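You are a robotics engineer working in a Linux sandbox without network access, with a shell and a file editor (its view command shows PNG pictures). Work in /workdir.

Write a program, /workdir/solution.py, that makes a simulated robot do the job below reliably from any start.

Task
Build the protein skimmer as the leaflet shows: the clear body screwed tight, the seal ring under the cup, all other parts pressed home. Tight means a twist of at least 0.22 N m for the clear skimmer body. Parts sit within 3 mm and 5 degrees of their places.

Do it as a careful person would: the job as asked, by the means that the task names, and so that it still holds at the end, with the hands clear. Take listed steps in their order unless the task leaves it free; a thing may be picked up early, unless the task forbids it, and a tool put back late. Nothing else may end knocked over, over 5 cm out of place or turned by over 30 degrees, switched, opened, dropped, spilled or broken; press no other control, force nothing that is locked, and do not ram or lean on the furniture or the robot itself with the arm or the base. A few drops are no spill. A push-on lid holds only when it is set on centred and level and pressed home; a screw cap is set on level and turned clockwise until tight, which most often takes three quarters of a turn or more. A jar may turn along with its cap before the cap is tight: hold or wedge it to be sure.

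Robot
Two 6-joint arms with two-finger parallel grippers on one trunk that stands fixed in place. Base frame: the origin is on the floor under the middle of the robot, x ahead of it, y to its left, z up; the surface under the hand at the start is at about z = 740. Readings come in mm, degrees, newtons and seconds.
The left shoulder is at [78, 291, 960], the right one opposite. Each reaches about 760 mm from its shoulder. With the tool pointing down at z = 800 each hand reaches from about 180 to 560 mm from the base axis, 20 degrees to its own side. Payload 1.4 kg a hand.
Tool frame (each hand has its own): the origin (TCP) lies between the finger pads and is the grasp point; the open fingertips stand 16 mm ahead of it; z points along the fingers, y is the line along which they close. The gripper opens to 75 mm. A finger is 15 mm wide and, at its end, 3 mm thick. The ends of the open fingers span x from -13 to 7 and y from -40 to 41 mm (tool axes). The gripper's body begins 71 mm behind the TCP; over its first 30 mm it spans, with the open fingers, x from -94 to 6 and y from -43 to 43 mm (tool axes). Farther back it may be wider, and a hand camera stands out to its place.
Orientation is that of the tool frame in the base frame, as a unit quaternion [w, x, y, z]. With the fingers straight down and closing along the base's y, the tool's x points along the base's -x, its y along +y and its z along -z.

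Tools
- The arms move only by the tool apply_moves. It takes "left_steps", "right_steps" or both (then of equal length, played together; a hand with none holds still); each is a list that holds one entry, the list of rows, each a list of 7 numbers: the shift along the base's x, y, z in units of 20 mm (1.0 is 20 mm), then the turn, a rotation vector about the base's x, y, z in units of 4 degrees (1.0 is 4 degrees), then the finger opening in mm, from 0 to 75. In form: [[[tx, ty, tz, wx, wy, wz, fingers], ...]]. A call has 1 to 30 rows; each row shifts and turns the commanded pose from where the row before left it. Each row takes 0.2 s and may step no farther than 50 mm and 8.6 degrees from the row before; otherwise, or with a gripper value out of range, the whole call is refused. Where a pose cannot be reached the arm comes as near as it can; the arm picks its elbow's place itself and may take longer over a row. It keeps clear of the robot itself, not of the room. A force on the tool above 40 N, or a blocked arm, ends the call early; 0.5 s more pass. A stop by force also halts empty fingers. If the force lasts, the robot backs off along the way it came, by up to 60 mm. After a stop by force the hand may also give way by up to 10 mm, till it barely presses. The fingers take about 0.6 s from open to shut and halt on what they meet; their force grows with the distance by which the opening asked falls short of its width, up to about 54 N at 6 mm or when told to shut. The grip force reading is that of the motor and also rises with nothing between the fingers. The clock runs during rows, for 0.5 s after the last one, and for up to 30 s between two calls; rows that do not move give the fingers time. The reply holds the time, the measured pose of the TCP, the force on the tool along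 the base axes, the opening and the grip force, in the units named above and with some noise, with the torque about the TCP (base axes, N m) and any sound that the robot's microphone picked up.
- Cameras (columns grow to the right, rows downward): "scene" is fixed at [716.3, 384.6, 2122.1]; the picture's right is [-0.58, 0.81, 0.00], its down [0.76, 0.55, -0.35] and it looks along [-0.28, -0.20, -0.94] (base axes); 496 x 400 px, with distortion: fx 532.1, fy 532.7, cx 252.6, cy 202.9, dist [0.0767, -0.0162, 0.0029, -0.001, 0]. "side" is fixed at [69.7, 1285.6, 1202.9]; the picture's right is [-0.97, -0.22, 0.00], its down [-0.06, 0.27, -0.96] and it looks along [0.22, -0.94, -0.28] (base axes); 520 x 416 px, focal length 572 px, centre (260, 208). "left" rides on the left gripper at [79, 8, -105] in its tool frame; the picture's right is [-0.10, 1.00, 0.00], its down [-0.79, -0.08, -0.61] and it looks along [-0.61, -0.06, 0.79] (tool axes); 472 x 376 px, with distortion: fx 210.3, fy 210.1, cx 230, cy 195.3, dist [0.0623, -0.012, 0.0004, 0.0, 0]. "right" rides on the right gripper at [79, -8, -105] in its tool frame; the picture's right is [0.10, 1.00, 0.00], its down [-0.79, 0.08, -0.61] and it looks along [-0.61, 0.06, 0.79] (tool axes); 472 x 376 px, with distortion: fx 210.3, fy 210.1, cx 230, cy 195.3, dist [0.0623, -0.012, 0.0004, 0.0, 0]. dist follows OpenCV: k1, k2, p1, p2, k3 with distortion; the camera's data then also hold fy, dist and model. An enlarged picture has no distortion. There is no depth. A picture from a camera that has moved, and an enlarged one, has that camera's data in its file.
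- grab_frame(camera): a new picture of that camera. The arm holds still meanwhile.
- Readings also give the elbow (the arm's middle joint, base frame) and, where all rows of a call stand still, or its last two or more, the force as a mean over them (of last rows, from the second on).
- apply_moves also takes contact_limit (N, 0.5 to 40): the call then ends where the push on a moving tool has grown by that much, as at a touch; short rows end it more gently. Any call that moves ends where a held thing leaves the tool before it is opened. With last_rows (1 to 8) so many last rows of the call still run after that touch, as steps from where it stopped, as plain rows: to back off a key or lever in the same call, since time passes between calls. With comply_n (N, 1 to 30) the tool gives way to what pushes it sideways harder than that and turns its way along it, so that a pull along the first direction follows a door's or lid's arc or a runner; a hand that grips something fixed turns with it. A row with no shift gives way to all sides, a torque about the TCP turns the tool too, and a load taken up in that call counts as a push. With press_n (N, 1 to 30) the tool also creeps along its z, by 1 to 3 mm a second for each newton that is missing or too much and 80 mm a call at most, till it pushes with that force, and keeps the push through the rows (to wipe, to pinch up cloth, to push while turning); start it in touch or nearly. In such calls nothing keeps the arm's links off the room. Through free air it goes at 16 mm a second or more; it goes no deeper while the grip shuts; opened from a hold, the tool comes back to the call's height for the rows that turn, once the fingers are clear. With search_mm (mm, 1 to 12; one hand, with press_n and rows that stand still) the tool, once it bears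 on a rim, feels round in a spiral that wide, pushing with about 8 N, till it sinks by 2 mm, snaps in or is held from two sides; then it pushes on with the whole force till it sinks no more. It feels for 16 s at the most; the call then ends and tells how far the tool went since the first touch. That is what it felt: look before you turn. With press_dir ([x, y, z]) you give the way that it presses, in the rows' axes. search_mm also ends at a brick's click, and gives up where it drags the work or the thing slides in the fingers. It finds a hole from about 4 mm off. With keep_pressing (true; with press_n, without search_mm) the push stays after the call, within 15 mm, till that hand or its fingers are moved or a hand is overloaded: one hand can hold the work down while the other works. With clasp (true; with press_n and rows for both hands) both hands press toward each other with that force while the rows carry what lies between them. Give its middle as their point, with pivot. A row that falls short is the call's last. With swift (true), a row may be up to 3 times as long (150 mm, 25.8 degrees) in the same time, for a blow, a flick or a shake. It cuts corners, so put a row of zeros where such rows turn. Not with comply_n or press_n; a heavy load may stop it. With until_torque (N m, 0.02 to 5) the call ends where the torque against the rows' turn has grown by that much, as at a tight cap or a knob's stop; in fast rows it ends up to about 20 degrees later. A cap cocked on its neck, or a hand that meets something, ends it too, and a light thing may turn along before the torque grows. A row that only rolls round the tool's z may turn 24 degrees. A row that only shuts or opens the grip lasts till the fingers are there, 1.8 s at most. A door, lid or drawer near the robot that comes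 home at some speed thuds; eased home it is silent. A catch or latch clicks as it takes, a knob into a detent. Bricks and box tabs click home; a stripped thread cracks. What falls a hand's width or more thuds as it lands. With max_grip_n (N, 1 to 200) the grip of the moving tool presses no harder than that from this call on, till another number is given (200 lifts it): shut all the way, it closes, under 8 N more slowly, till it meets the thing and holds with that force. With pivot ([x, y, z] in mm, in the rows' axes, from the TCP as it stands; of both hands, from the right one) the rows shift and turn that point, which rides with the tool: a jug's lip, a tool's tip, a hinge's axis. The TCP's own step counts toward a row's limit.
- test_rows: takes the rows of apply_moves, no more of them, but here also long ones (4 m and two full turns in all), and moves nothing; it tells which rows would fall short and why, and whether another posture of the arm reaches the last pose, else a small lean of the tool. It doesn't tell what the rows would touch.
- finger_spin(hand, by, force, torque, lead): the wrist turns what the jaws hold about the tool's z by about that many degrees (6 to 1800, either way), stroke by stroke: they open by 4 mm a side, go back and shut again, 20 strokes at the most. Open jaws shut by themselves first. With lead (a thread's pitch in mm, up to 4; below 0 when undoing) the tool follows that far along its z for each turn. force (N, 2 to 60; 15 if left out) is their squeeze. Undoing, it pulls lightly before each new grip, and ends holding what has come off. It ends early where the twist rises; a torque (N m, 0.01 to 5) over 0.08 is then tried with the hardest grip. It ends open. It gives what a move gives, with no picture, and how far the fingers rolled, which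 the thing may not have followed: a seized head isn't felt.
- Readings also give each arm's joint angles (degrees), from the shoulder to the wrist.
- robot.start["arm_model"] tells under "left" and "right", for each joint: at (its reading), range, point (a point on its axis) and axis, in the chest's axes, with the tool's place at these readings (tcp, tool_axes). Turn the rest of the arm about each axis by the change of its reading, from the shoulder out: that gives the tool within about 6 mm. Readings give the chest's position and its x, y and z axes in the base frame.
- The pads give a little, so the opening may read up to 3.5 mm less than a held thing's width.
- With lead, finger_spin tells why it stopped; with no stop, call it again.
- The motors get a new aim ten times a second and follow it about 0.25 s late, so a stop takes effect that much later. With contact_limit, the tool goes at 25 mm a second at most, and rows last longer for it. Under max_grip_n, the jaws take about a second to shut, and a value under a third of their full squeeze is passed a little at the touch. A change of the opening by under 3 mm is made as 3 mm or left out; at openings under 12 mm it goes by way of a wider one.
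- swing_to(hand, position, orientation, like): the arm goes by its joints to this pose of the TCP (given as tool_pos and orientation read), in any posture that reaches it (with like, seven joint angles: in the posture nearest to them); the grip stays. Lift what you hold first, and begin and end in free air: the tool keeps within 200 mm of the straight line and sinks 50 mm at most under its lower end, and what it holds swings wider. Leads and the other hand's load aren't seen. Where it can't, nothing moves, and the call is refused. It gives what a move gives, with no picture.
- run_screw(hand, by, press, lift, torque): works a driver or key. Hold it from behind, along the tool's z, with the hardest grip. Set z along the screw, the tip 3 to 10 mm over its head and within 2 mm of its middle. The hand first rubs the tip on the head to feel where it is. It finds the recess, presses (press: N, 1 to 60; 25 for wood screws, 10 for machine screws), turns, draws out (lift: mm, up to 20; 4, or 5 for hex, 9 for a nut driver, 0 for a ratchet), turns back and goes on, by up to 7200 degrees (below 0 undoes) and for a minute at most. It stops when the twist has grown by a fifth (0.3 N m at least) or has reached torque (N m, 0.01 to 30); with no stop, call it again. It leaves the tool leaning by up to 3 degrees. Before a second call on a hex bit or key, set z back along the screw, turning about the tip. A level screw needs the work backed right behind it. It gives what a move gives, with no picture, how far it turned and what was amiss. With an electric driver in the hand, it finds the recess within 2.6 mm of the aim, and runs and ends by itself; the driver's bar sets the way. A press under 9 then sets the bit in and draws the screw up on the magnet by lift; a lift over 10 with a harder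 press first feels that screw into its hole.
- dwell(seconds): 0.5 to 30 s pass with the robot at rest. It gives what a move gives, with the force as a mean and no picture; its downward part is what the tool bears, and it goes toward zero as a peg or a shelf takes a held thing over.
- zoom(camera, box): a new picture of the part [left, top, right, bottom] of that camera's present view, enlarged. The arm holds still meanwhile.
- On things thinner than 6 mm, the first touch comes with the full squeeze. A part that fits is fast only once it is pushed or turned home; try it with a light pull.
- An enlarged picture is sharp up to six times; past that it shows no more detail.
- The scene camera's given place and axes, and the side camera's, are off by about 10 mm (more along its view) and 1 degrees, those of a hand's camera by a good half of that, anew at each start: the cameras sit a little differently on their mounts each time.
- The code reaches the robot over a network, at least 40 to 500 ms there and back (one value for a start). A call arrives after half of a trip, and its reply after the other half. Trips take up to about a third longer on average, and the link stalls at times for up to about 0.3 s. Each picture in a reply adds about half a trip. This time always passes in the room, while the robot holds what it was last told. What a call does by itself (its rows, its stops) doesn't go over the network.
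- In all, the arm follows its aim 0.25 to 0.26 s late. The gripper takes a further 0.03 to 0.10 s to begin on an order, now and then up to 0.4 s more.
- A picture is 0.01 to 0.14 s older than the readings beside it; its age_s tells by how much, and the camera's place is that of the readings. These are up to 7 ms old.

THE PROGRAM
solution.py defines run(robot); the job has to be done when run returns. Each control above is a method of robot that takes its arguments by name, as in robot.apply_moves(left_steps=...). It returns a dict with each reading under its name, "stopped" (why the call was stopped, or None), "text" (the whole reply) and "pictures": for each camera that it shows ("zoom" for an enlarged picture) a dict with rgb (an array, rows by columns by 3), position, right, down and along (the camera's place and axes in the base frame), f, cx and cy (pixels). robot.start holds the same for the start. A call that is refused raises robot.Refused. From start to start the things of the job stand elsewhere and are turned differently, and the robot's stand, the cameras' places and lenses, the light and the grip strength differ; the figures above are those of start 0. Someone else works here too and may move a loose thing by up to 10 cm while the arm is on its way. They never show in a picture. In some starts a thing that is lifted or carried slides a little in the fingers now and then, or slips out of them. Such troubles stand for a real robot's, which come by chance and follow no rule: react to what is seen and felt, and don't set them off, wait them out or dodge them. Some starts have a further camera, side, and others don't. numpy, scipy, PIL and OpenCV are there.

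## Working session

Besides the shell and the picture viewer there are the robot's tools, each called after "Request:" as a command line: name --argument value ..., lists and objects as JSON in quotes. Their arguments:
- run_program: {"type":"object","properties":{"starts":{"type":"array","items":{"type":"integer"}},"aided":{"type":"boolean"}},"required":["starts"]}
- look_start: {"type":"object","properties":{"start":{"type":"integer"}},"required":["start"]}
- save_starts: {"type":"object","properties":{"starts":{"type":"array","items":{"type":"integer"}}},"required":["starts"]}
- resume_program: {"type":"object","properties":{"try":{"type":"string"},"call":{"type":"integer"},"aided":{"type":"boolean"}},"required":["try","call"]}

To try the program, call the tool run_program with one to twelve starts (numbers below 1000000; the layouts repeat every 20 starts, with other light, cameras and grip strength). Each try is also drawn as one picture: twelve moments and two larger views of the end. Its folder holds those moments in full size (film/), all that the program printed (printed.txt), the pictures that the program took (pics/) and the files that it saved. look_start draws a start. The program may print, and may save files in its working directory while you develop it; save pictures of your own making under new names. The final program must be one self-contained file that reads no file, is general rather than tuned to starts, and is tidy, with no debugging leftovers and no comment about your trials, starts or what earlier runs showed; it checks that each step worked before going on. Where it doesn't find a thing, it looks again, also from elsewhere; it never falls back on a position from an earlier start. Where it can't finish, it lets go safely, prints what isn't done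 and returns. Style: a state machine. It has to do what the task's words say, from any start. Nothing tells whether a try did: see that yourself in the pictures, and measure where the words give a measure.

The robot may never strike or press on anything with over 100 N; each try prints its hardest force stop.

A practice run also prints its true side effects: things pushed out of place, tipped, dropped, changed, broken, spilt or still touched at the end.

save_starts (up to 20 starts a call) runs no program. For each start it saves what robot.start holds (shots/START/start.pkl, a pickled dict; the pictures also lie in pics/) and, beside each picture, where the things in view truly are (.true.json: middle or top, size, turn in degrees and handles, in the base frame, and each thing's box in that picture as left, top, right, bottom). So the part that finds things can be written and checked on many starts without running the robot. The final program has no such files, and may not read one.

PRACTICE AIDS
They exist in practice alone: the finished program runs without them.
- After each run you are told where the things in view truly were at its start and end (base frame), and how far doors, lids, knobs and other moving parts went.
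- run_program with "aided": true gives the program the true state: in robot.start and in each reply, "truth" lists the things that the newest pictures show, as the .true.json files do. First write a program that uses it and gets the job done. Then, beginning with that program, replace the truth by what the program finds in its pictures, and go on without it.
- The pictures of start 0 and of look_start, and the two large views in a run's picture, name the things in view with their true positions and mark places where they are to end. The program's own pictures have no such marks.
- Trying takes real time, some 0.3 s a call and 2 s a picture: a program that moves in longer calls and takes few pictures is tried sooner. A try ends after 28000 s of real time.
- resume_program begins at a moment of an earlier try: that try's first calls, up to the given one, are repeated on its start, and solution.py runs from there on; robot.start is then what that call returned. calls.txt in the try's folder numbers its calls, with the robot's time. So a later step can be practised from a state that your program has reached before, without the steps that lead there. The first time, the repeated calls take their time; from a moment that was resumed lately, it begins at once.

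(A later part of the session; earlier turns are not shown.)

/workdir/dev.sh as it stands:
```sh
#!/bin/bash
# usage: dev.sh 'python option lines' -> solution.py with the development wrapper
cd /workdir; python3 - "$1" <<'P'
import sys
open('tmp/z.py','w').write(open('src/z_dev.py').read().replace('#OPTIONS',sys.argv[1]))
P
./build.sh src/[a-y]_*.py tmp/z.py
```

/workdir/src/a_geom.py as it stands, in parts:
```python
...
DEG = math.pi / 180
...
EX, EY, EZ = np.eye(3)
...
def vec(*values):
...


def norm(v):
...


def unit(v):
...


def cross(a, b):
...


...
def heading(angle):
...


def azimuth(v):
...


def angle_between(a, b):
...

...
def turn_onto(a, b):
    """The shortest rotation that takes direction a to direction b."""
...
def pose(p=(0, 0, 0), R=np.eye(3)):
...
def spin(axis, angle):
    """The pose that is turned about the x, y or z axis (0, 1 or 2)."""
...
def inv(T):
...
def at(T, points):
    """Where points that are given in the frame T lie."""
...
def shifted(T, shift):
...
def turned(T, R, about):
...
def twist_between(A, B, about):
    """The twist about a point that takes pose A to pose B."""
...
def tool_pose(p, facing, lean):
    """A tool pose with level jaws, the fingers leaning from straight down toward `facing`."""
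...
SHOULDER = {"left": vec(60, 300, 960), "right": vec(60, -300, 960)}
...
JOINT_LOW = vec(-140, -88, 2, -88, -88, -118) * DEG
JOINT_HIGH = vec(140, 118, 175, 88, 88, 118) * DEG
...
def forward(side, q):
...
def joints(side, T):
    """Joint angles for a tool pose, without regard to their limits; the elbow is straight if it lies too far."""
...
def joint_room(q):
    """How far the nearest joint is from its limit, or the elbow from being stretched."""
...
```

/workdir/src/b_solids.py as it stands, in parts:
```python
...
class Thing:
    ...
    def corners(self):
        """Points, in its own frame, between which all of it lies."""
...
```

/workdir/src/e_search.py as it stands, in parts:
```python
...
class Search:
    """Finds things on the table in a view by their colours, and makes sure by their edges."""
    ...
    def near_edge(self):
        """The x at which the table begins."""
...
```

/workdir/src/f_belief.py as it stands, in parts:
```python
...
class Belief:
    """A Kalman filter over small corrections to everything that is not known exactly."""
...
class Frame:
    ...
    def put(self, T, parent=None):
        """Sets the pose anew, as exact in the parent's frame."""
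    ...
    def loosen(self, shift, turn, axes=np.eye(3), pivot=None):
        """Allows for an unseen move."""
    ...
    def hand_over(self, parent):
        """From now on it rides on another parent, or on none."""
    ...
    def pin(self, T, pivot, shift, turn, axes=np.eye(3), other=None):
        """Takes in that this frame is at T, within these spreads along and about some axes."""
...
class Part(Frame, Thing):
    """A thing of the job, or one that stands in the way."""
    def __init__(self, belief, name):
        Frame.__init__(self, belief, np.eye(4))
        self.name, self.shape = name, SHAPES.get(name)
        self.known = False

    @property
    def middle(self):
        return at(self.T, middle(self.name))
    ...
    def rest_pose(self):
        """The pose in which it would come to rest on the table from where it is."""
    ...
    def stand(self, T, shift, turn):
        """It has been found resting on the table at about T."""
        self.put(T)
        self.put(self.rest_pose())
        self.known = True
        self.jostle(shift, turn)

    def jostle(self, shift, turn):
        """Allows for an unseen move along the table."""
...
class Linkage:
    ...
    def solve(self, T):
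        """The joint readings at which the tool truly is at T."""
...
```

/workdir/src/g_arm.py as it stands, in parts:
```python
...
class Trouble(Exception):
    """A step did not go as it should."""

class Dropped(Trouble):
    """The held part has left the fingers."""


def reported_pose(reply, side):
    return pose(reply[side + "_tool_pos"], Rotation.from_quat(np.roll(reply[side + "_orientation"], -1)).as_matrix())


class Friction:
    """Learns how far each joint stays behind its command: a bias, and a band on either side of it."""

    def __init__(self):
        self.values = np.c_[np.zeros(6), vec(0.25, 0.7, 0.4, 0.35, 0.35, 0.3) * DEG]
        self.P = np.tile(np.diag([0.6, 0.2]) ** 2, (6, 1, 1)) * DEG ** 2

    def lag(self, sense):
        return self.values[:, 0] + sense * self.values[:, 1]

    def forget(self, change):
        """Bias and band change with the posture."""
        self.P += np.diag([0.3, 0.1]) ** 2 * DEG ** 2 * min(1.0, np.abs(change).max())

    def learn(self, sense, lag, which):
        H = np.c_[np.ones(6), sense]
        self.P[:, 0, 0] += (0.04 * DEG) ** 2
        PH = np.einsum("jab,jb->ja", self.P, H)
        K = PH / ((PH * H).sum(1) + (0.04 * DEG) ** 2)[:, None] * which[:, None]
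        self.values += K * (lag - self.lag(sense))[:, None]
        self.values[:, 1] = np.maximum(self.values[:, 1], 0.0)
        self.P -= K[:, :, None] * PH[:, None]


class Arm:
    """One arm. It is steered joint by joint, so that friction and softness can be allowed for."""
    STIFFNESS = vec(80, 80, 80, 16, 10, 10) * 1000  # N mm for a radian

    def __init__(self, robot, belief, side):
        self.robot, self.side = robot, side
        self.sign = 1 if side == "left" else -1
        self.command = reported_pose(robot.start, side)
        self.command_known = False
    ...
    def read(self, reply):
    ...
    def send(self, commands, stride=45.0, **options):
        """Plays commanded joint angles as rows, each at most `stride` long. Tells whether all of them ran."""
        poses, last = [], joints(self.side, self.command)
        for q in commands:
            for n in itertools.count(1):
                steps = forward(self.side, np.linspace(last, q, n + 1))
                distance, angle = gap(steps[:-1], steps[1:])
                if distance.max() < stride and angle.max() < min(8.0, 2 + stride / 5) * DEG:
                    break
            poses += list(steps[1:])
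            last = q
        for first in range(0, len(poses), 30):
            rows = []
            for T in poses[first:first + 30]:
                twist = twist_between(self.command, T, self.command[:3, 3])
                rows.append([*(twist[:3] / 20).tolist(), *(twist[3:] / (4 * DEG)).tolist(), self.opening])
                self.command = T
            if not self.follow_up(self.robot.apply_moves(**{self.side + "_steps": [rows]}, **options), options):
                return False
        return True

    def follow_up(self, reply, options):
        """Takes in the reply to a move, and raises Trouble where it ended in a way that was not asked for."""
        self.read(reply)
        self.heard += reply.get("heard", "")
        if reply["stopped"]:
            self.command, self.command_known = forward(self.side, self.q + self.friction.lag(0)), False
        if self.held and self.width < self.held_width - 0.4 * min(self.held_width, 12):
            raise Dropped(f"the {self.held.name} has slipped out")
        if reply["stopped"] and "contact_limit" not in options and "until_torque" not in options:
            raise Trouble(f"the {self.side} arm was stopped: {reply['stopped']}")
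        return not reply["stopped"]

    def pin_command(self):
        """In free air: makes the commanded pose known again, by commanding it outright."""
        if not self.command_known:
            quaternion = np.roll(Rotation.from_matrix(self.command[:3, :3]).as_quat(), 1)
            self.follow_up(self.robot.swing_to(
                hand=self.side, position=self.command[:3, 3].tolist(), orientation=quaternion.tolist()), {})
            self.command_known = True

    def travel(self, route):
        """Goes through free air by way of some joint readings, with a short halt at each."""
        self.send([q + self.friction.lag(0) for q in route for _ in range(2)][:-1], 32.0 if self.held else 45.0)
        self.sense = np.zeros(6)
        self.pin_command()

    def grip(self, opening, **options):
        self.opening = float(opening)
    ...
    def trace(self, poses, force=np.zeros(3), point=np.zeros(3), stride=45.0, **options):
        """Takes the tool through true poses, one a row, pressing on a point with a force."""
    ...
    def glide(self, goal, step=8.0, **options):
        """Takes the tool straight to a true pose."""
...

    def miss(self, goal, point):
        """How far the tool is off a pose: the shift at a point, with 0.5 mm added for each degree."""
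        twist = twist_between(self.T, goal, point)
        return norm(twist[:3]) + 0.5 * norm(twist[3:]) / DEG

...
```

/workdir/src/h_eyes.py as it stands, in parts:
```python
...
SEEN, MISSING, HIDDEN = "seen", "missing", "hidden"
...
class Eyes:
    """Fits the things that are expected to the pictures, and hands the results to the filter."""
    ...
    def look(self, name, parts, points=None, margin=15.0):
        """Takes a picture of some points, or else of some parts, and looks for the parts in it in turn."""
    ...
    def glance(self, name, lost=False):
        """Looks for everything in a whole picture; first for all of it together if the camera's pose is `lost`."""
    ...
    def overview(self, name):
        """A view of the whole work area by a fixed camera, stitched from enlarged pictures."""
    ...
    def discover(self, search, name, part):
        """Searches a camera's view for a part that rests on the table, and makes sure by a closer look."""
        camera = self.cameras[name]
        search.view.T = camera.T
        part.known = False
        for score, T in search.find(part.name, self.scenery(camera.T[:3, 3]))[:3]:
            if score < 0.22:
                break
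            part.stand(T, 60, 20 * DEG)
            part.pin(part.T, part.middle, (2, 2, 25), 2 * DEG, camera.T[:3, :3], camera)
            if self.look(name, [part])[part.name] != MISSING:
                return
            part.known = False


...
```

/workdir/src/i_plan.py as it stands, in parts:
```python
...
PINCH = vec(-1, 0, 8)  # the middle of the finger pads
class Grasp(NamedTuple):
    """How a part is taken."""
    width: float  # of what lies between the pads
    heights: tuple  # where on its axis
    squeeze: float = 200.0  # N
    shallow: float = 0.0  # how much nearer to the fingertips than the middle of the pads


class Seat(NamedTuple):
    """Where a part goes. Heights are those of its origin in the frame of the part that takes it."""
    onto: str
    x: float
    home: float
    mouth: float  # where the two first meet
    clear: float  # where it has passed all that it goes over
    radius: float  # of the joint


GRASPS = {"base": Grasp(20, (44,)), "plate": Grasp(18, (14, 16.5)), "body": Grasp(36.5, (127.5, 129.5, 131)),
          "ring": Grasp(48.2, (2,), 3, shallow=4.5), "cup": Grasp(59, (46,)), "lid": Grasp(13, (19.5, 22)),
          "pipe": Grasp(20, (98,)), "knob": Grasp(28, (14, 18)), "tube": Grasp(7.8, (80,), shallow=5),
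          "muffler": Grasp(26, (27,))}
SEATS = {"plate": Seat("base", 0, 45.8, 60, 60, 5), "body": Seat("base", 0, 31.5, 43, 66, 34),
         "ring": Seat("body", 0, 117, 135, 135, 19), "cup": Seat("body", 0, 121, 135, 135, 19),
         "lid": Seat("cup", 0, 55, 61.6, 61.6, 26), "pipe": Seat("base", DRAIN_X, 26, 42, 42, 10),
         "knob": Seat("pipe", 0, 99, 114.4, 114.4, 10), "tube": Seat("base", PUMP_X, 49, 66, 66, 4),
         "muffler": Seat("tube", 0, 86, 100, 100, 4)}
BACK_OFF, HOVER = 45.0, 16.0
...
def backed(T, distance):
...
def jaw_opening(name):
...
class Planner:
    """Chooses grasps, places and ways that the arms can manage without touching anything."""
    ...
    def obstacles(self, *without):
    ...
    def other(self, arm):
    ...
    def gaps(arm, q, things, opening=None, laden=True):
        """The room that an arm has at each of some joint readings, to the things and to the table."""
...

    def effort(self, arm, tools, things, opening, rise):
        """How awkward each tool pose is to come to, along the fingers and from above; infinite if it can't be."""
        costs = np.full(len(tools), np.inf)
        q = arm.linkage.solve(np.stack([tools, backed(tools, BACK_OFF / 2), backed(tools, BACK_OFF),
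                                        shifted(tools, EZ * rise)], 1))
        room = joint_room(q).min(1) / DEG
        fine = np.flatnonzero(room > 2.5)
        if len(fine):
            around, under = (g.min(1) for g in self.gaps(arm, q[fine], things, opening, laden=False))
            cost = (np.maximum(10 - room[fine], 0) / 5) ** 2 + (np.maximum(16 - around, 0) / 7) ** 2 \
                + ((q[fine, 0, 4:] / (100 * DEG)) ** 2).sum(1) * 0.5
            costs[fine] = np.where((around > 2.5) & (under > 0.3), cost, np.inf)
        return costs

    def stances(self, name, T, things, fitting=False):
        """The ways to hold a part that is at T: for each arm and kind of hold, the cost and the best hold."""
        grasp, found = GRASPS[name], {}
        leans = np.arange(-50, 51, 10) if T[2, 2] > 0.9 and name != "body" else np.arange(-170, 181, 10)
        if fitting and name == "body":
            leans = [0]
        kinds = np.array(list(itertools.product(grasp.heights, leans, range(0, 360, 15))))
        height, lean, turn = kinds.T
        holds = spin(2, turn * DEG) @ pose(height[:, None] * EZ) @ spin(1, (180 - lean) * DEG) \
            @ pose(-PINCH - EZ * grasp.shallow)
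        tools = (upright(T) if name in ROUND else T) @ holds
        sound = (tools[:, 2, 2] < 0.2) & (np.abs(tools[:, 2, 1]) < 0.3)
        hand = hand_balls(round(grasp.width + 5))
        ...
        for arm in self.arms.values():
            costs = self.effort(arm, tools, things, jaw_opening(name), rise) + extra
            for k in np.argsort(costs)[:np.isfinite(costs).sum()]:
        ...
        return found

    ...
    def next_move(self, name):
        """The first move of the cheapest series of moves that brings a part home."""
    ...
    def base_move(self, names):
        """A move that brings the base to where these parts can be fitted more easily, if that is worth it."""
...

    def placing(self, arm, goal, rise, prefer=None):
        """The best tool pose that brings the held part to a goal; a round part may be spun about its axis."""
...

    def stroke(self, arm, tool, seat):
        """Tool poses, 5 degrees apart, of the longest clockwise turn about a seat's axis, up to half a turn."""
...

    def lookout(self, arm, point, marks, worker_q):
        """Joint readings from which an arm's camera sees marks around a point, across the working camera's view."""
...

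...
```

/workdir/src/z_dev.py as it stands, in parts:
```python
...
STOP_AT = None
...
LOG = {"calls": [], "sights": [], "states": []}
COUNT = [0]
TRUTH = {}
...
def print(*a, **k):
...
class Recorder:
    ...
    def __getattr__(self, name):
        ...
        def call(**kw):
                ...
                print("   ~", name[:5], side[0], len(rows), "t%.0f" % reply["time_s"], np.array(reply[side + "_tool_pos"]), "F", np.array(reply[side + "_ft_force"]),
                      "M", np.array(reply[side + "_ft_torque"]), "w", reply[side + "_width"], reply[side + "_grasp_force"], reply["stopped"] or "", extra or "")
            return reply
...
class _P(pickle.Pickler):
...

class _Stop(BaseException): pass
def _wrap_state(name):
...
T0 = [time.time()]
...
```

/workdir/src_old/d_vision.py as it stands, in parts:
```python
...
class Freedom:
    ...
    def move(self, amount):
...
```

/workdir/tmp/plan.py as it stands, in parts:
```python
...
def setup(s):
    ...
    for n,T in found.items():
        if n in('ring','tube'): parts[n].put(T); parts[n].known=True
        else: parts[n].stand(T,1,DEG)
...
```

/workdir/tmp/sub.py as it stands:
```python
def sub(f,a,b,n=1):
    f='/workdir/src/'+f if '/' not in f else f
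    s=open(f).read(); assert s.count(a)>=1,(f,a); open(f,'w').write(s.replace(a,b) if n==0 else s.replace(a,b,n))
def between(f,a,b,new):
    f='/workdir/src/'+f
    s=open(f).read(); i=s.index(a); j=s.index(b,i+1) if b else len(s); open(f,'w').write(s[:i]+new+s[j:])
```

```bash
cd /workdir && cat > tmp/ed.py <<'E'
exec(open('/workdir/tmp/sub.py').read())
# ---- arm
between('g_arm.py','class Dropped','def reported_pose','')
between('g_arm.py','class Friction','class Arm','''class Friction:
    """Learns how far each joint stays behind its command: a bias, and a band on either side of it."""
    SCATTER = vec(0.07, 0.12, 0.15, 0.13, 0.1, 0.12) * DEG

    def __init__(self):
        self.values = np.c_[np.zeros(6), vec(0.2, 0.5, 0.45, 0.35, 0.3, 0.3) * DEG]
        self.P = np.tile(np.diag([0.6, 0.2]) ** 2, (6, 1, 1)) * DEG ** 2

    def lag(self, sense):
        return self.values[:, 0] + sense * self.values[:, 1]

    def forget(self, change):
        """Bias and band change with the posture."""
        self.P += np.diag([0.3, 0.1]) ** 2 * DEG ** 2 * min(1.0, np.abs(change).max())

    def learn(self, sense, lag):
        H = np.c_[np.ones(6), sense]
        self.P[:, 0, 0] += (0.4 * self.SCATTER) ** 2
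        PH = np.einsum("jab,jb->ja", self.P, H)
        K = PH / ((PH * H).sum(1) + self.SCATTER ** 2)[:, None]
        self.values += K * (lag - self.lag(sense))[:, None]
        self.values[:, 1] = np.maximum(self.values[:, 1], 0.1 * DEG)
        self.P -= K[:, :, None] * PH[:, None]


''')
sub('g_arm.py','''        for q in commands:
            for n in''','''        for q in np.clip(commands, JOINT_LOW - DEG, JOINT_HIGH + DEG):
            for n in''')
between('g_arm.py','    def follow_up','    def travel','''    def follow_up(self, reply, options):
        """Takes in the reply to a move, and raises Trouble where it ended in a way that was not asked for."""
        self.read(reply)
        self.heard += reply.get("heard", "")
        short = "out of reach" in reply["text"]
        if reply["stopped"] or short or "press_n" in options:
            self.command, self.command_known = forward(self.side, self.q + self.friction.lag(0)), False
        if self.held and self.width < self.held_width - 0.4 * min(self.held_width, 12):
            self.lose()
        if short or reply["stopped"] and not options.keys() & {"contact_limit", "until_torque", "search_mm"}:
            raise Trouble(f"the {self.side} arm was stopped: {reply['stopped'] or 'out of reach'}")
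        return not reply["stopped"]

    def lose(self):
        part, self.held = self.held, None
        part.forget()
        raise Trouble(f"the {part.name} has slipped out of the fingers")

    def pin_command(self):
        """Makes the commanded pose known again, by commanding it outright."""
        if not self.command_known:
            quaternion = np.roll(Rotation.from_matrix(self.command[:3, :3]).as_quat(), 1)
            self.follow_up(self.robot.swing_to(
                hand=self.side, position=self.command[:3, 3].tolist(), orientation=quaternion.tolist()), {})
            self.command_known = True

''')
between('g_arm.py','    def miss(',None,'''    def miss(self, goal, point, onward):
        """How far the tool is off a pose at a point: across a direction, with its turn added, and along it."""
        twist = twist_between(self.T, goal, point)
        return vec(norm(cross(twist[:3], onward)) + 0.4 * norm(twist[3:]) / DEG, abs(twist[:3] @ onward))

    def settle(self, goal, point, onward, tolerance, tries=3):
        """Eases the tool into a pose, with each joint at the edge of its friction, ready to go onward."""
        q = self.linkage.solve(goal)
        run_up = q - self.linkage.solve(shifted(goal, -4 * onward))
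        self.sense = np.where(run_up < 0, -1.0, 1.0)
        run_up = self.sense * np.maximum(np.abs(run_up), 0.3 * DEG)
        for _ in range(tries):
            back, ahead = q - run_up + self.friction.lag(-self.sense), q + self.friction.lag(self.sense)
            self.send([back + s * (ahead - back) for s in (0, 0, 0.3, 0.55, 0.72, 0.85, 0.94, 1)])
            self.friction.learn(self.sense, ahead - self.q)
            if (self.miss(goal, point, onward) < tolerance).all():
                break
''')
# ---- parts
sub('f_belief.py','''        self.known = False

    @property
    def middle''','''        self.found = False

    @property
    def known(self):
        return self.found and (not isinstance(self.parent, Part) or self.parent.known)

    def forget(self):
        self.put(self.T)
        self.found = False

    @property
    def middle''')
sub('f_belief.py',"        self.known = True\n","        self.found = True\n")
sub('h_eyes.py',"part.known = False","part.forget()",0)
# ---- planner
between('i_plan.py','GRASPS =','SEATS =','''GRASPS = {"base": Grasp(20, (44,)), "plate": Grasp(18, (14.5, 17)), "body": Grasp(38, (130.5, 132)),
          "ring": Grasp(48.2, (2,), 45.5, 4.5), "cup": Grasp(59, (46,)), "lid": Grasp(13, (20, 22)),
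          "pipe": Grasp(20, (98,)), "knob": Grasp(28, (14, 18)), "tube": Grasp(7.8, (80,), shallow=5),
          "muffler": Grasp(26, (27,))}
''')
sub('i_plan.py',"    squeeze: float = 200.0  # N\n","    shut: float = 0.0  # the opening to ask for\n")
between('i_plan.py','    def effort','    def stances','''    def effort(self, arm, tools, things, name, rise):
        """How awkward each tool pose is to come to, along the fingers and from above; infinite if it can't be."""
        costs = np.full(len(tools), np.inf)
        q = arm.linkage.solve(np.stack([tools, backed(tools, BACK_OFF / 2), backed(tools, BACK_OFF),
                                        shifted(tools, EZ * rise)], 1))
        room = joint_room(q).min(1) / DEG
        fine = np.flatnonzero(room > 2.5)
        if len(fine):
            around, under = (g.min(1) for g in self.gaps(arm, q[fine], things, jaw_opening(name), laden=False))
            around = np.minimum(around, self.gaps(arm, q[fine, 0], things, GRASPS[name].width, laden=False)[0] + 1)
            cost = (np.maximum(10 - room[fine], 0) / 5) ** 2 + (np.maximum(16 - around, 0) / 7) ** 2 \\
                + ((q[fine, 0, 4:] / (100 * DEG)) ** 2).sum(1) * 0.5
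            costs[fine] = np.where((around > 2.5) & (under > 0.3), cost, np.inf)
        return costs

''')
sub('i_plan.py',"self.effort(arm, tools, things, jaw_opening(name), rise)","self.effort(arm, tools, things, name, rise)")
between('i_plan.py','    def placing','    def lookout','''    def placing(self, arm, goal, rise):
        """The cost and the best tool pose to bring the held part to a goal; a round part may be spun for it."""
        part = arm.held
        turns = np.arange(0, 360, 5) * DEG if part.name in ROUND else np.zeros(1)
        tools = goal @ spin(2, turns) @ inv(part.local)
        costs = self.effort(arm, tools, self.obstacles(), part.name, rise) + 30 * tools[:, 2, 1] ** 2
        if not np.isfinite(costs.min()):
            raise Trouble(f"the {part.name} can't be put there as it is held")
        return costs.min(), tools[costs.argmin()]

    def sweep(self, arm, tool, seat, step):
        """Tool poses, a step apart, as far as the arm can turn about a seat's axis; half a turn at most."""
        tools = seat @ spin(2, np.arange(0, math.pi / abs(step)) * step) @ inv(seat) @ tool
        costs = self.effort(arm, tools, self.obstacles("body", "plate"), "body", 10.0)
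        jumps = np.abs(np.diff(arm.linkage.solve(tools), axis=0)).max(1) > 4 * abs(step)
        blocked = jumps | (costs[1:] > 3.5) & (costs[1:] >= costs[:-1])
        return tools[:1 + np.r_[blocked, True].argmax()]

''')
E
python3 tmp/ed.py && cat > src/j_job.py <<'E'
# ------------------------------------------------------------------ the job

SEARCH_ORDER = ("leaflet", "base", "holder", "ring", "tube", "body", "muffler", "lid", "plate", "knob", "cup", "pipe")
IN_HOLDER = {"ring": (RING_X, 0, 19), "tube": (TUBE_X, 0, 10)}
LOOKOUTS = ((290, 250, -15, 0), (350, 130, -85, 10), (340, 330, 35, -5), (330, 200, -20, 25))  # x, y, facing, lean
PUSHES = (10, 17, 24, 31, 31)  # N
SCREW_PUSH = 13.0  # N; it keeps the base from turning along
TIGHT = 0.33  # N m as read; the readings hold some friction of the wrist


class Assembly:
    """The state machine. Each state is a method that returns the next one."""

    def __init__(self, robot):
        self.robot = robot
        belief = Belief()
        self.parts = {name: Part(belief, name) for name in SHAPES}
        self.arms = {side: Arm(robot, belief, side) for side in SHOULDER}
        self.eyes = Eyes(robot, belief, self.parts, self.arms)
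        self.planner = Planner(self.parts, self.arms)
        self.done, self.troubles = [], collections.Counter()
        self.calibrated = self.sited = False
        self.part = self.arm = self.helper = self.move = None

    def run(self, state=None):
        state = state or self.survey
        while state:
            try:
                state = state()
            except (Trouble, self.robot.Refused) as trouble:
                print(f"{state.__name__}: {trouble}")
                state = None

    # ---- helpers

    def go(self, arm, T):
        arm.travel(self.planner.route(arm, arm.linkage.solve(T)))

    def park(self, arm):
        goal = joints(arm.side, tool_pose((150, 520 * arm.sign, 1020), -15 * DEG * arm.sign, 22 * DEG))
        if np.abs(arm.q - goal).max() > 5 * DEG:
            arm.travel(self.planner.route(arm, goal))

    def seat(self, height=None):
        """The pose of the part on the axis of its seat: at home, or at a height."""
        seat = SEATS[self.part.name]
        return self.parts[seat.onto].T @ pose((seat.x, 0, seat.home if height is None else height))

    def misfit(self):
        """How far the part is beside the axis of its seat, how far above home, and how far tilted in degrees."""
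        local = inv(self.seat()) @ self.part.T
        return norm(local[:2, 3]), local[2, 3], angle_between(local[:3, 2], EZ) / DEG

    def tool_for(self, goal):
        """The tool's pose that brings the held part to a goal; a round part keeps its spin."""
        part = self.part
        if part.name in ROUND:
            goal = pose(goal[:3, 3], turn_onto(part.axis, goal[:3, 2]) @ part.T[:3, :3])
        return goal @ inv(part.local)

    def watch(self, camera, part):
        """Makes sure that a thing is where it is thought to be."""
        if self.eyes.look(camera, [part])[part.name] == MISSING:
            raise Trouble(f"the {part.name} is not where it was")

    def allow_slide(self, shift, turn):
        """The held part may have slid between the pads."""
        T = self.arm.T
        self.part.loosen((shift, 0.1, shift), (0.2 * DEG, turn, 0.2 * DEG), T[:3, :3], at(T, PINCH))

    def check_load(self):
        """Finds out how the part lies in the fingers."""
        for shift, turn in ((1, 2 * DEG), (5, 12 * DEG)):
            self.allow_slide(shift, turn)
            if self.eyes.look(self.arm.side, [self.arm.fingers, self.part])[self.part.name] != MISSING:
                return
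        raise Trouble(f"the {self.part.name} does not show in the fingers")

    def measure(self, closely):
        """Looks at the part and its seat with both hands' cameras."""
        seat = SEATS[self.part.name]
        onto = self.parts[seat.onto]
        rim = heading(np.arange(8) * 45 * DEG) * seat.radius
        points = np.vstack([at(self.seat(seat.mouth - 8), rim), at(self.part.T, rim + 8 * EZ), at(self.part.T, rim)])
        if not closely:
            points = np.vstack([at(thing.T, thing.corners()) for thing in (onto, self.part)])
        things = [self.parts["base"]] * (seat.onto != "base") + [onto, self.part]
        return [self.eyes.look(arm.side, things, points, 8.0) for arm in (self.arm, self.helper) if arm]

    def take_hold(self):
        """Shuts the fingers on the part, which centres it between them."""
        arm, part = self.arm, self.part
        grasp = GRASPS[part.name]
        arm.grip(grasp.shut)
        if not -5 < arm.width - grasp.width < 2.5:
            raise Trouble(f"the fingers have missed the {part.name}")
        arm.held, arm.held_width = part, arm.width
        part.hand_over(arm.linkage)
        part.loosen((1, 3, 0.5), 2 * DEG, arm.T[:3, :3], at(arm.T, PINCH))
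        pinched = at(part.T, EZ * at(inv(part.local), PINCH)[2])
        jaws = arm.T[:3, 1]
        centred = turned(part.T, turn_onto(part.axis, unit(part.axis - jaws * (jaws @ part.axis))), pinched)
        part.pin(shifted(centred, jaws * (jaws @ (arm.T[:3, 3] - pinched))), pinched, (50, 0.4, 50),
                 (0.7 * DEG, 1, 0.7 * DEG), arm.T[:3, :3], arm.linkage)

    def let_go(self, parent):
        self.arm.held = None
        self.part.hand_over(parent)
        self.arm.grip(jaw_opening(self.part.name))

    def draw_back(self):
        self.arm.glide(backed(self.arm.T, BACK_OFF), step=6.0)

    def bear(self, start, end):
        """Changes the push on the part, along the axis of its seat, from one force to another."""
        goal = self.seat(SEATS[self.part.name].home + self.misfit()[1])
        forces = np.linspace(start, end, 2 + int(abs(end - start) / 3))[1:]
        self.arm.trace([self.tool_for(goal)] * len(forces), -forces[:, None] * goal[:3, 2], goal[:3, 3])

    # ---- states

    def survey(self):
        """With the arms out of the way: makes sure of the known things, and searches for the others."""
        for arm in self.arms.values():
            self.park(arm)
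        search = Search(self.eyes.overview("scene"))
        for name in SEARCH_ORDER:
            part, holder = self.parts[name], self.parts["holder"]
            if name in IN_HOLDER and holder.known and not self.calibrated:
                part.put(holder.T @ pose(IN_HOLDER[name]), holder)
                part.loosen((1.5, 1.5, 0.2), DEG)
                part.found = True
            if not part.known or self.eyes.look("scene", [part])[name] == MISSING:
                self.eyes.discover(search, "scene", part)
        self.planner.near_edge = search.near_edge()
        return self.choose if self.calibrated else self.calibrate

    def calibrate(self):
        """Each hand looks at its fingers, and at the table from a few postures."""
        for arm in self.arms.values():
            tips = at(arm.T, [(x, y, z) for x, z in ((7, 16), (-40, -25)) for y in (-45, 45)])
            for _ in range(2):
                self.eyes.look(arm.side, [arm.fingers], tips)
            lost = True
            for x, y, facing, lean in LOOKOUTS:
                self.go(arm, tool_pose((x, y * arm.sign, 1000), facing * DEG * arm.sign, lean * DEG))
                lost = not self.eyes.glance(arm.side, lost) and lost
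            if lost:
                raise Trouble(f"the {arm.side} hand's camera finds nothing")
            self.park(arm)
        self.calibrated = True
        return self.choose

    def choose(self):
        """Decides what to move next, with which arm, and where to."""
        todo = [name for name in SEATS if name not in self.done]
        if not todo:
            return self.finish
        self.move = None if self.sited else self.planner.base_move(todo)
        self.sited = True
        self.part = self.parts["base" if self.move else todo[0]]
        self.move = self.move or self.planner.next_move(self.part.name)
        self.arm, self.helper = self.arms[self.move.side], None
        return self.reach

    def reach(self):
        """Brings the open fingers around the part, looking at it on the way."""
        arm, part, hold = self.arm, self.part, self.move.hold
        self.park(self.planner.other(arm))
        arm.opening = jaw_opening(part.name)
        high = shifted(backed(part.T @ hold, BACK_OFF), 40 * EZ)
        if joint_room(arm.linkage.solve(high)) > 3 * DEG:
            self.go(arm, high)
            self.eyes.glance(arm.side)
            self.watch(arm.side, part)
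        self.go(arm, backed(part.T @ hold, BACK_OFF))
        self.watch(arm.side, part)
        goal = backed(part.T @ hold, 26)
        arm.settle(goal, at(goal, PINCH), goal[:3, 2], (2, 3), tries=2)
        self.watch(arm.side, part)
        arm.glide(backed(part.T @ hold, 4), step=3.0)
        return self.close_in

    def close_in(self):
        """Puts the pads right where they are to pinch."""
        arm, part = self.arm, self.part
        for _ in range(3):
            goal = part.T @ self.move.hold
            arm.settle(goal, at(goal, PINCH), goal[:3, 2], (1.3, 1.2))
            self.watch(arm.side, part)
            if (arm.miss(part.T @ self.move.hold, at(goal, PINCH), goal[:3, 2]) < (2.0, 1.8)).all():
                break
        return self.grasp

    def grasp(self):
        """Takes the part and lifts it."""
        self.take_hold()
        self.arm.glide(shifted(self.arm.T, 40 * EZ), step=5.0)
        self.check_load()
        return self.line_up if self.move.goal is None else self.set_down

    def set_down(self):
        """Stands or lays the part on the table."""
        arm, part, goal = self.arm, self.part, self.move.goal
        self.go(arm, shifted(self.planner.placing(arm, goal, 40.0)[1], 35 * EZ))
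        self.check_load()
        self.eyes.glance(arm.side)
        tool = self.tool_for(goal)
        arm.settle(shifted(tool, 10 * EZ), at(goal, middle(part.name)), -EZ, (2, 2))
        arm.glide(shifted(tool, -2 * EZ), step=2.0)
        self.let_go(None)
        self.draw_back()
        part.loosen(2, 3 * DEG, pivot=part.middle)
        part.pin(part.rest_pose(), part.middle, (50, 50, 0.2), (0.2 * DEG, 0.2 * DEG, 1))
        if part.slant > 45:
            part.jostle(8, 6 * DEG)
            self.eyes.look("scene", [part])
        self.watch(arm.side, part)
        return self.choose

    def line_up(self):
        """Brings the part just over its seat, guided by both hands' cameras."""
        arm, part, seat = self.arm, self.part, SEATS[self.part.name]
        rise = seat.clear - seat.home + HOVER
        tool = self.planner.placing(arm, self.seat(), rise)[1]
        self.go(arm, shifted(tool, rise * EZ))
        self.check_load()
        self.watch(arm.side, self.parts["base"])
        self.post_helper(tool, rise)
        self.measure(False)
        for height, tolerance in [(seat.clear + 4, 2.0)] * (seat.clear > seat.mouth) + [(seat.mouth + 4, 0.8)]:
            for _ in range(4):
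                goal = self.seat(height)
                arm.settle(self.tool_for(goal), goal[:3, 3], -goal[:3, 2], (tolerance, 2.5))
                self.measure(True)
                goal = self.seat(height)
                if arm.miss(self.tool_for(goal), goal[:3, 3], goal[:3, 2])[0] < 1.3 * tolerance:
                    break
        return {"body": self.set_on, "ring": self.slip_on}.get(part.name, self.press)

    def post_helper(self, tool, rise):
        """The other hand takes up a place from which it sees the joint from the side."""
        helper, seat = self.planner.other(self.arm), SEATS[self.part.name]
        mouth = self.seat(seat.mouth)
        marks = at(mouth, heading(np.arange(8) * 45 * DEG) * (seat.radius + 6) + 2 * EZ)
        postures = self.arm.linkage.solve(np.array([tool, shifted(tool, rise * EZ), backed(tool, BACK_OFF)]))
        helper.opening, self.helper = 75.0, None
        for q in self.planner.lookout(helper, mouth[:3, 3], marks, postures):
            try:
                route = self.planner.route(helper, q)
            except Trouble:
                continue
            helper.travel(route)
            self.eyes.glance(helper.side)
            self.helper = helper
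            return

    def press(self):
        """Pushes the part home."""
        arm = self.arm
        arm.heard = ""
        arm.glide(self.tool_for(self.seat()), step=1.5)
        force = 0
        for more in PUSHES:
            if "snap" in arm.heard:
                break
            self.bear(force, more)
            force = more
        self.bear(force, 0)
        return self.release

    def slip_on(self):
        """Lowers the ring over the neck."""
        self.arm.glide(self.tool_for(self.seat(SEATS["ring"].home + 5)), step=1.0)
        self.measure(True)
        return self.release

    def set_on(self):
        """Lowers the body on to its thread."""
        self.arm.glide(self.tool_for(self.seat(SEATS["body"].home + 4)), step=1.5)
        self.measure(True)
        self.park(self.planner.other(self.arm))
        self.helper = None
        return self.screw

    def screw(self):
        """One clockwise stroke, which ends early where the body is tight."""
        arm = self.arm
        self.bear(0, SCREW_PUSH)
        seat = self.seat(SEATS["body"].home + self.misfit()[1])
        tools = self.planner.sweep(arm, self.tool_for(seat), seat, -3 * DEG)
        whole = arm.trace(tools, -SCREW_PUSH * seat[:3, 2], seat[:3, 3], until_torque=0.25)
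        twist = arm.torque @ seat[:3, 2]
        if whole:
            self.bear(SCREW_PUSH, 0)
        arm.pin_command()
        return self.release if twist > TIGHT else self.regrip

    def regrip(self):
        """The open fingers go back round the body for the next stroke."""
        arm, part, base = self.arm, self.part, self.parts["base"]
        self.let_go(base)
        base.jostle(1, 2 * DEG)
        part.loosen((1, 1, 1), DEG)
        part.pin(self.seat(), self.seat()[:3, 3], (0.3, 0.3, 3), (0.3 * DEG, 0.3 * DEG, 50), other=base)
        hold = spin(2, azimuth((inv(part.T) @ arm.T)[:3, 0] * -1)) @ pose(GRASPS["body"].heights[0] * EZ) \
            @ spin(1, math.pi) @ pose(-PINCH)
        arm.trace(self.planner.sweep(arm, shifted(part.T @ hold, 3 * EZ), part.T, 7 * DEG))
        self.measure(False)
        hold = spin(2, azimuth((inv(part.T) @ arm.T)[:3, 0] * -1)) @ pose(GRASPS["body"].heights[0] * EZ) \
            @ spin(1, math.pi) @ pose(-PINCH)
        goal = part.T @ hold
        arm.settle(goal, at(goal, PINCH), goal[:3, 2], (1.0, 1.5))
        self.take_hold()
        return self.screw

    def release(self):
        """Lets go of the part and checks where it sits."""
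        part = self.part
        self.let_go(self.parts[SEATS[part.name].onto])
        self.draw_back()
        part.loosen((1, 1, 3), 2 * DEG)
        self.measure(False)
        self.measure(True)
        self.done.append(part.name)
        return self.choose

    def finish(self):
        for arm in self.arms.values():
            self.park(arm)


def run(robot):
    Assembly(robot).run()
E
python3 - <<'E'
exec(open('/workdir/tmp/sub.py').read())
sub('z_dev.py','''reply["stopped"] or "", extra or "")''','''reply["stopped"] or "", extra or "", [l for l in reply["text"].split("\\n") if "out of reach" in l or "felt" in l] or "")''')
between('z_dev.py','class _Stop','T0 = [','''JOB = [None]
_follow = Arm.follow_up
def _follow_up(self, reply, options):
    try: return _follow(self, reply, options)
    finally:
        job = JOB[0]
        if job and job.part and job.part.name in SEATS and self is job.arm and job.misfit()[0] < 8 and job.misfit()[1] < 30: print("        misfit", job.misfit())
Arm.follow_up = _follow_up
class _Stop(BaseException): pass
def _wrap_state(name):
    inner = getattr(Assembly, name)
    @functools.wraps(inner)
    def outer(self, *a):
        JOB[0] = self
        buf = io.BytesIO(); _P(buf).dump(self)
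        part = self.part.name if self.part else ""
        LOG["states"].append((COUNT[0], name, part, buf.getvalue()))
        if TRUTH and part in TRUTH and name not in ("reach", "close_in"):
            t, b = TRUTH[part], TRUTH.get("base", {})
            print("   truth", t["centre"], t["tilt"], t["yaw"], t["foot_top_z"], "base", b.get("centre"), b.get("yaw"), b.get("tilt"))
        print("==", name, part, self.arm.side if self.arm else "", "wall %.0f cpu %.0f" % (time.time() - T0[0], time.process_time()), self.misfit() if part in SEATS else "")
        if STOP_AT and STOP_AT(self, name, part): raise _Stop
        return inner(self, *a)
    setattr(Assembly, name, outer)
for _n in "survey calibrate choose reach close_in grasp set_down line_up press screw set_on regrip slip_on release check recover inspect finish give_up put_by explore feel".split():
    if hasattr(Assembly, _n): _wrap_state(_n)
''')
sub('/workdir/tmp/plan.py','parts[n].known=True','parts[n].found=True')
E
./dev.sh '' && export OMP_NUM_THREADS=1 && python3 tmp/plan.py 14 6 0
```

```text
14 66s edge 216 cost 73 56s plate:[6]L0 body:[9]L60>R0 ring:FAIL cup:[3]R10 lid:[4]R10 pipe:[4]L10 knob:[6]R0 tube:[3]R0 muffler:[10]R50
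6 65s edge 212 cost 76 54s plate:[5]L0 body:[10]L80>L0 ring:FAIL cup:[4]R10 lid:[5]R20 pipe:[4]L10 knob:[6]L10 tube:[4]R10 muffler:[9]R50>L0
0 60s edge 144 cost 80 46s plate:[5]L0 body:[15]L60>L0 ring:FAIL cup:[3]R10 lid:[5]R20 pipe:[4]L10 knob:[6]L0 tube:[3]R0 muffler:[15]R90>R50>L10
```

```bash
cd /workdir && python3 - <<'E'
exec(open('/workdir/tmp/sub.py').read())
sub('i_plan.py',"    radius: float  # of the joint\n","    radius: float  # of the joint\n    drop: float = 0.0  # how far above home it is let go\n")
sub('i_plan.py','Seat("body", 0, 117, 135, 135, 19)','Seat("body", 0, 117, 135, 135, 19, 5)')
sub('i_plan.py','''        grasp, found = GRASPS[name], {}
''','''        grasp, found = GRASPS[name], {}
        T = shifted(T, SEATS[name].drop * EZ) if fitting else T
''')
sub('j_job.py','self.planner.placing(arm, self.seat(), rise)','self.planner.placing(arm, self.seat(seat.home + seat.drop), rise)')
sub('j_job.py','self.seat(SEATS["ring"].home + 5)','self.seat(SEATS["ring"].home + SEATS["ring"].drop)')
E
./dev.sh '' && export OMP_NUM_THREADS=1 && (python3 tmp/plan.py 14 6 & python3 tmp/plan.py 0 1; wait)
```

```text
14 31s edge 216 cost 21 20s plate:[6]L0 body:[9]L60>R0 ring:[7]R0 cup:[3]R10 lid:[4]R10 pipe:[4]L10 knob:[6]R0 tube:[3]R0 muffler:[10]R50
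0 36s edge 144 cost 27 22s plate:[5]L0 body:[15]L60>L0 ring:[7]R0 cup:[3]R10 lid:[5]R20 pipe:[4]L10 knob:[6]L0 tube:[3]R0 muffler:[15]R90>R50>L10
6 32s edge 212 cost 25 21s plate:[5]L0 body:[10]L80>L0 ring:[10]R20 cup:[4]R10 lid:[5]R20 pipe:[4]L10 knob:[6]L10 tube:[4]R10 muffler:[9]R50>L0
1 38s edge 248 cost 29 R0->(360,-20,119) 19s plate:[7]L20 body:[10]L80>R0 ring:[8]R0 cup:[3]R10 lid:[5]R20 pipe:[5]L10 knob:[8]L30 tube:[3]R0 muffler:[16]R90>R50>R0
```

Request:
run_program --starts '[14,6,0]' --aided true

```text
start 14: the program ran to its end; ended at 350 s after 186 calls; force stops 0; side effects: none; picture: runs/018_start14/film.png
truly, at the start (base frame, mm): skimmer base middle [379.0, -73.0, 773.0], turned 118.0 degrees; black seal ring middle [490.0, -277.0, 761.0], turned -95.0 degrees; red bubble plate middle [442.0, 105.0, 750.0], turned 33.0 degrees; clear skimmer body middle [590.0, 346.0, 773.0], turned -113.0 degrees; collection cup middle [357.0, -410.0, 771.0], turned 176.0 degrees; red cup lid middle [589.0, -237.0, 753.0], turned -87.0 degrees; grey drain pipe middle [405.0, 335.0, 797.0], turned -87.0 degrees; red level knob middle [543.0, -30.0, 754.0], turned -100.0 degrees; blue air tube middle [482.0, -359.0, 800.0], turned -95.0 degrees; white air muffler middle [440.0, -473.0, 753.0], turned -160.0 degrees; skimmer parts holder middle [487.0, -307.0, 754.0], turned -95.0 degrees
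truly, at the end (base frame, mm): skimmer base middle [372.0, -78.0, 773.0], turned 102.0 degrees; black seal ring middle [490.0, -277.0, 761.0], turned -95.0 degrees; red bubble plate middle [372.0, -78.0, 798.0], turned 86.0 degrees; clear skimmer body middle [372.0, -78.0, 842.0], turned -115.0 degrees; collection cup middle [357.0, -410.0, 771.0], turned 176.0 degrees; red cup lid middle [589.0, -237.0, 753.0], turned -87.0 degrees; grey drain pipe middle [405.0, 335.0, 797.0], turned -87.0 degrees; red level knob middle [543.0, -30.0, 754.0], turned -100.0 degrees; blue air tube middle [482.0, -359.0, 800.0], turned -95.0 degrees; white air muffler middle [440.0, -473.0, 753.0], turned -160.0 degrees; skimmer parts holder middle [487.0, -307.0, 754.0], turned -95.0 degrees; leaflet middle [786.0, 40.0, 873.0], turned -97.0 degrees
[186] screw: the body has slipped out of the fingers
wall 395 cpu 47 calls 186

start 6: the program ran to its end; ended at 56 s after 32 calls; force stops 0; side effects: none; picture: runs/018_start6/film.png
truly, at the start (base frame, mm): skimmer base middle [345.0, 33.0, 773.0], turned 20.0 degrees; black seal ring middle [536.0, -41.0, 761.0], turned -106.0 degrees; red bubble plate middle [493.0, 236.0, 750.0], turned -112.0 degrees; clear skimmer body middle [328.0, 257.0, 773.0], turned -17.0 degrees; collection cup middle [483.0, -254.0, 771.0], turned 136.0 degrees; red cup lid middle [275.0, -295.0, 753.0], turned 154.0 degrees; grey drain pipe middle [498.0, 501.0, 797.0], turned -115.0 degrees; red level knob middle [285.0, 170.0, 754.0], turned 5.0 degrees; blue air tube middle [514.0, -119.0, 800.0], turned -106.0 degrees; white air muffler middle [280.0, -136.0, 753.0], turned -93.0 degrees; skimmer parts holder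 middle [528.0, -69.0, 754.0], turned -106.0 degrees; leaflet middle [721.0, 171.0, 873.0], turned -94.0 degrees
truly, at the end (base frame, mm): skimmer base middle [345.0, 33.0, 773.0], turned 20.0 degrees; black seal ring middle [536.0, -41.0, 761.0], turned -106.0 degrees; red bubble plate middle [493.0, 236.0, 750.0], turned -112.0 degrees; clear skimmer body middle [328.0, 257.0, 773.0], turned -17.0 degrees; collection cup middle [483.0, -254.0, 771.0], turned 136.0 degrees; red cup lid middle [275.0, -295.0, 753.0], turned 154.0 degrees; grey drain pipe middle [498.0, 501.0, 797.0], turned -115.0 degrees; red level knob middle [285.0, 170.0, 754.0], turned 5.0 degrees; blue air tube middle [514.0, -119.0, 800.0], turned -106.0 degrees; white air muffler middle [280.0, -136.0, 753.0], turned -93.0 degrees; leaflet middle [721.0, 171.0, 873.0], turned -94.0 degrees
[32] calibrate: the left arm was stopped: out of reach
wall 67 cpu 29 calls 32

start 0: the program ran to its end; ended at 439 s after 248 calls; force stops 0; side effects: none; picture: runs/018_start0/film.png
truly, at the start (base frame, mm): skimmer base middle [318.0, 15.0, 773.0], turned 107.0 degrees; black seal ring middle [300.0, -207.0, 761.0], turned -100.0 degrees; red bubble plate middle [460.0, 475.0, 750.0], turned 32.0 degrees; clear skimmer body middle [448.0, 303.0, 773.0], turned 153.0 degrees; collection cup middle [495.0, -257.0, 771.0], turned 131.0 degrees; red cup lid middle [540.0, -17.0, 753.0], turned 115.0 degrees; grey drain pipe middle [319.0, 405.0, 797.0], turned -96.0 degrees; red level knob middle [460.0, 125.0, 754.0], turned -117.0 degrees; blue air tube middle [285.0, -287.0, 800.0], turned -100.0 degrees; white air muffler middle [449.0, -391.0, 753.0],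 turned 36.0 degrees; skimmer parts holder middle [295.0, -236.0, 754.0], turned -100.0 degrees
truly, at the end (base frame, mm): skimmer base middle [315.0, 13.0, 773.0], turned 56.0 degrees; black seal ring middle [300.0, -207.0, 761.0], turned -100.0 degrees; red bubble plate middle [315.0, 13.0, 798.0], turned -85.0 degrees; clear skimmer body middle [315.0, 13.0, 842.0], turned -43.0 degrees; collection cup middle [495.0, -257.0, 771.0], turned 131.0 degrees; red cup lid middle [540.0, -17.0, 753.0], turned 115.0 degrees; grey drain pipe middle [319.0, 405.0, 797.0], turned -96.0 degrees; red level knob middle [460.0, 125.0, 754.0], turned -117.0 degrees; blue air tube middle [285.0, -287.0, 800.0], turned -100.0 degrees; white air muffler middle [449.0, -391.0, 753.0], turned 36.0 degrees; skimmer parts holder middle [295.0, -236.0, 754.0], turned -100.0 degrees; leaflet middle [705.0, -36.0, 873.0], turned -92.0 degrees
[248] screw: the body has slipped out of the fingers
wall 501 cpu 54 calls 248
```

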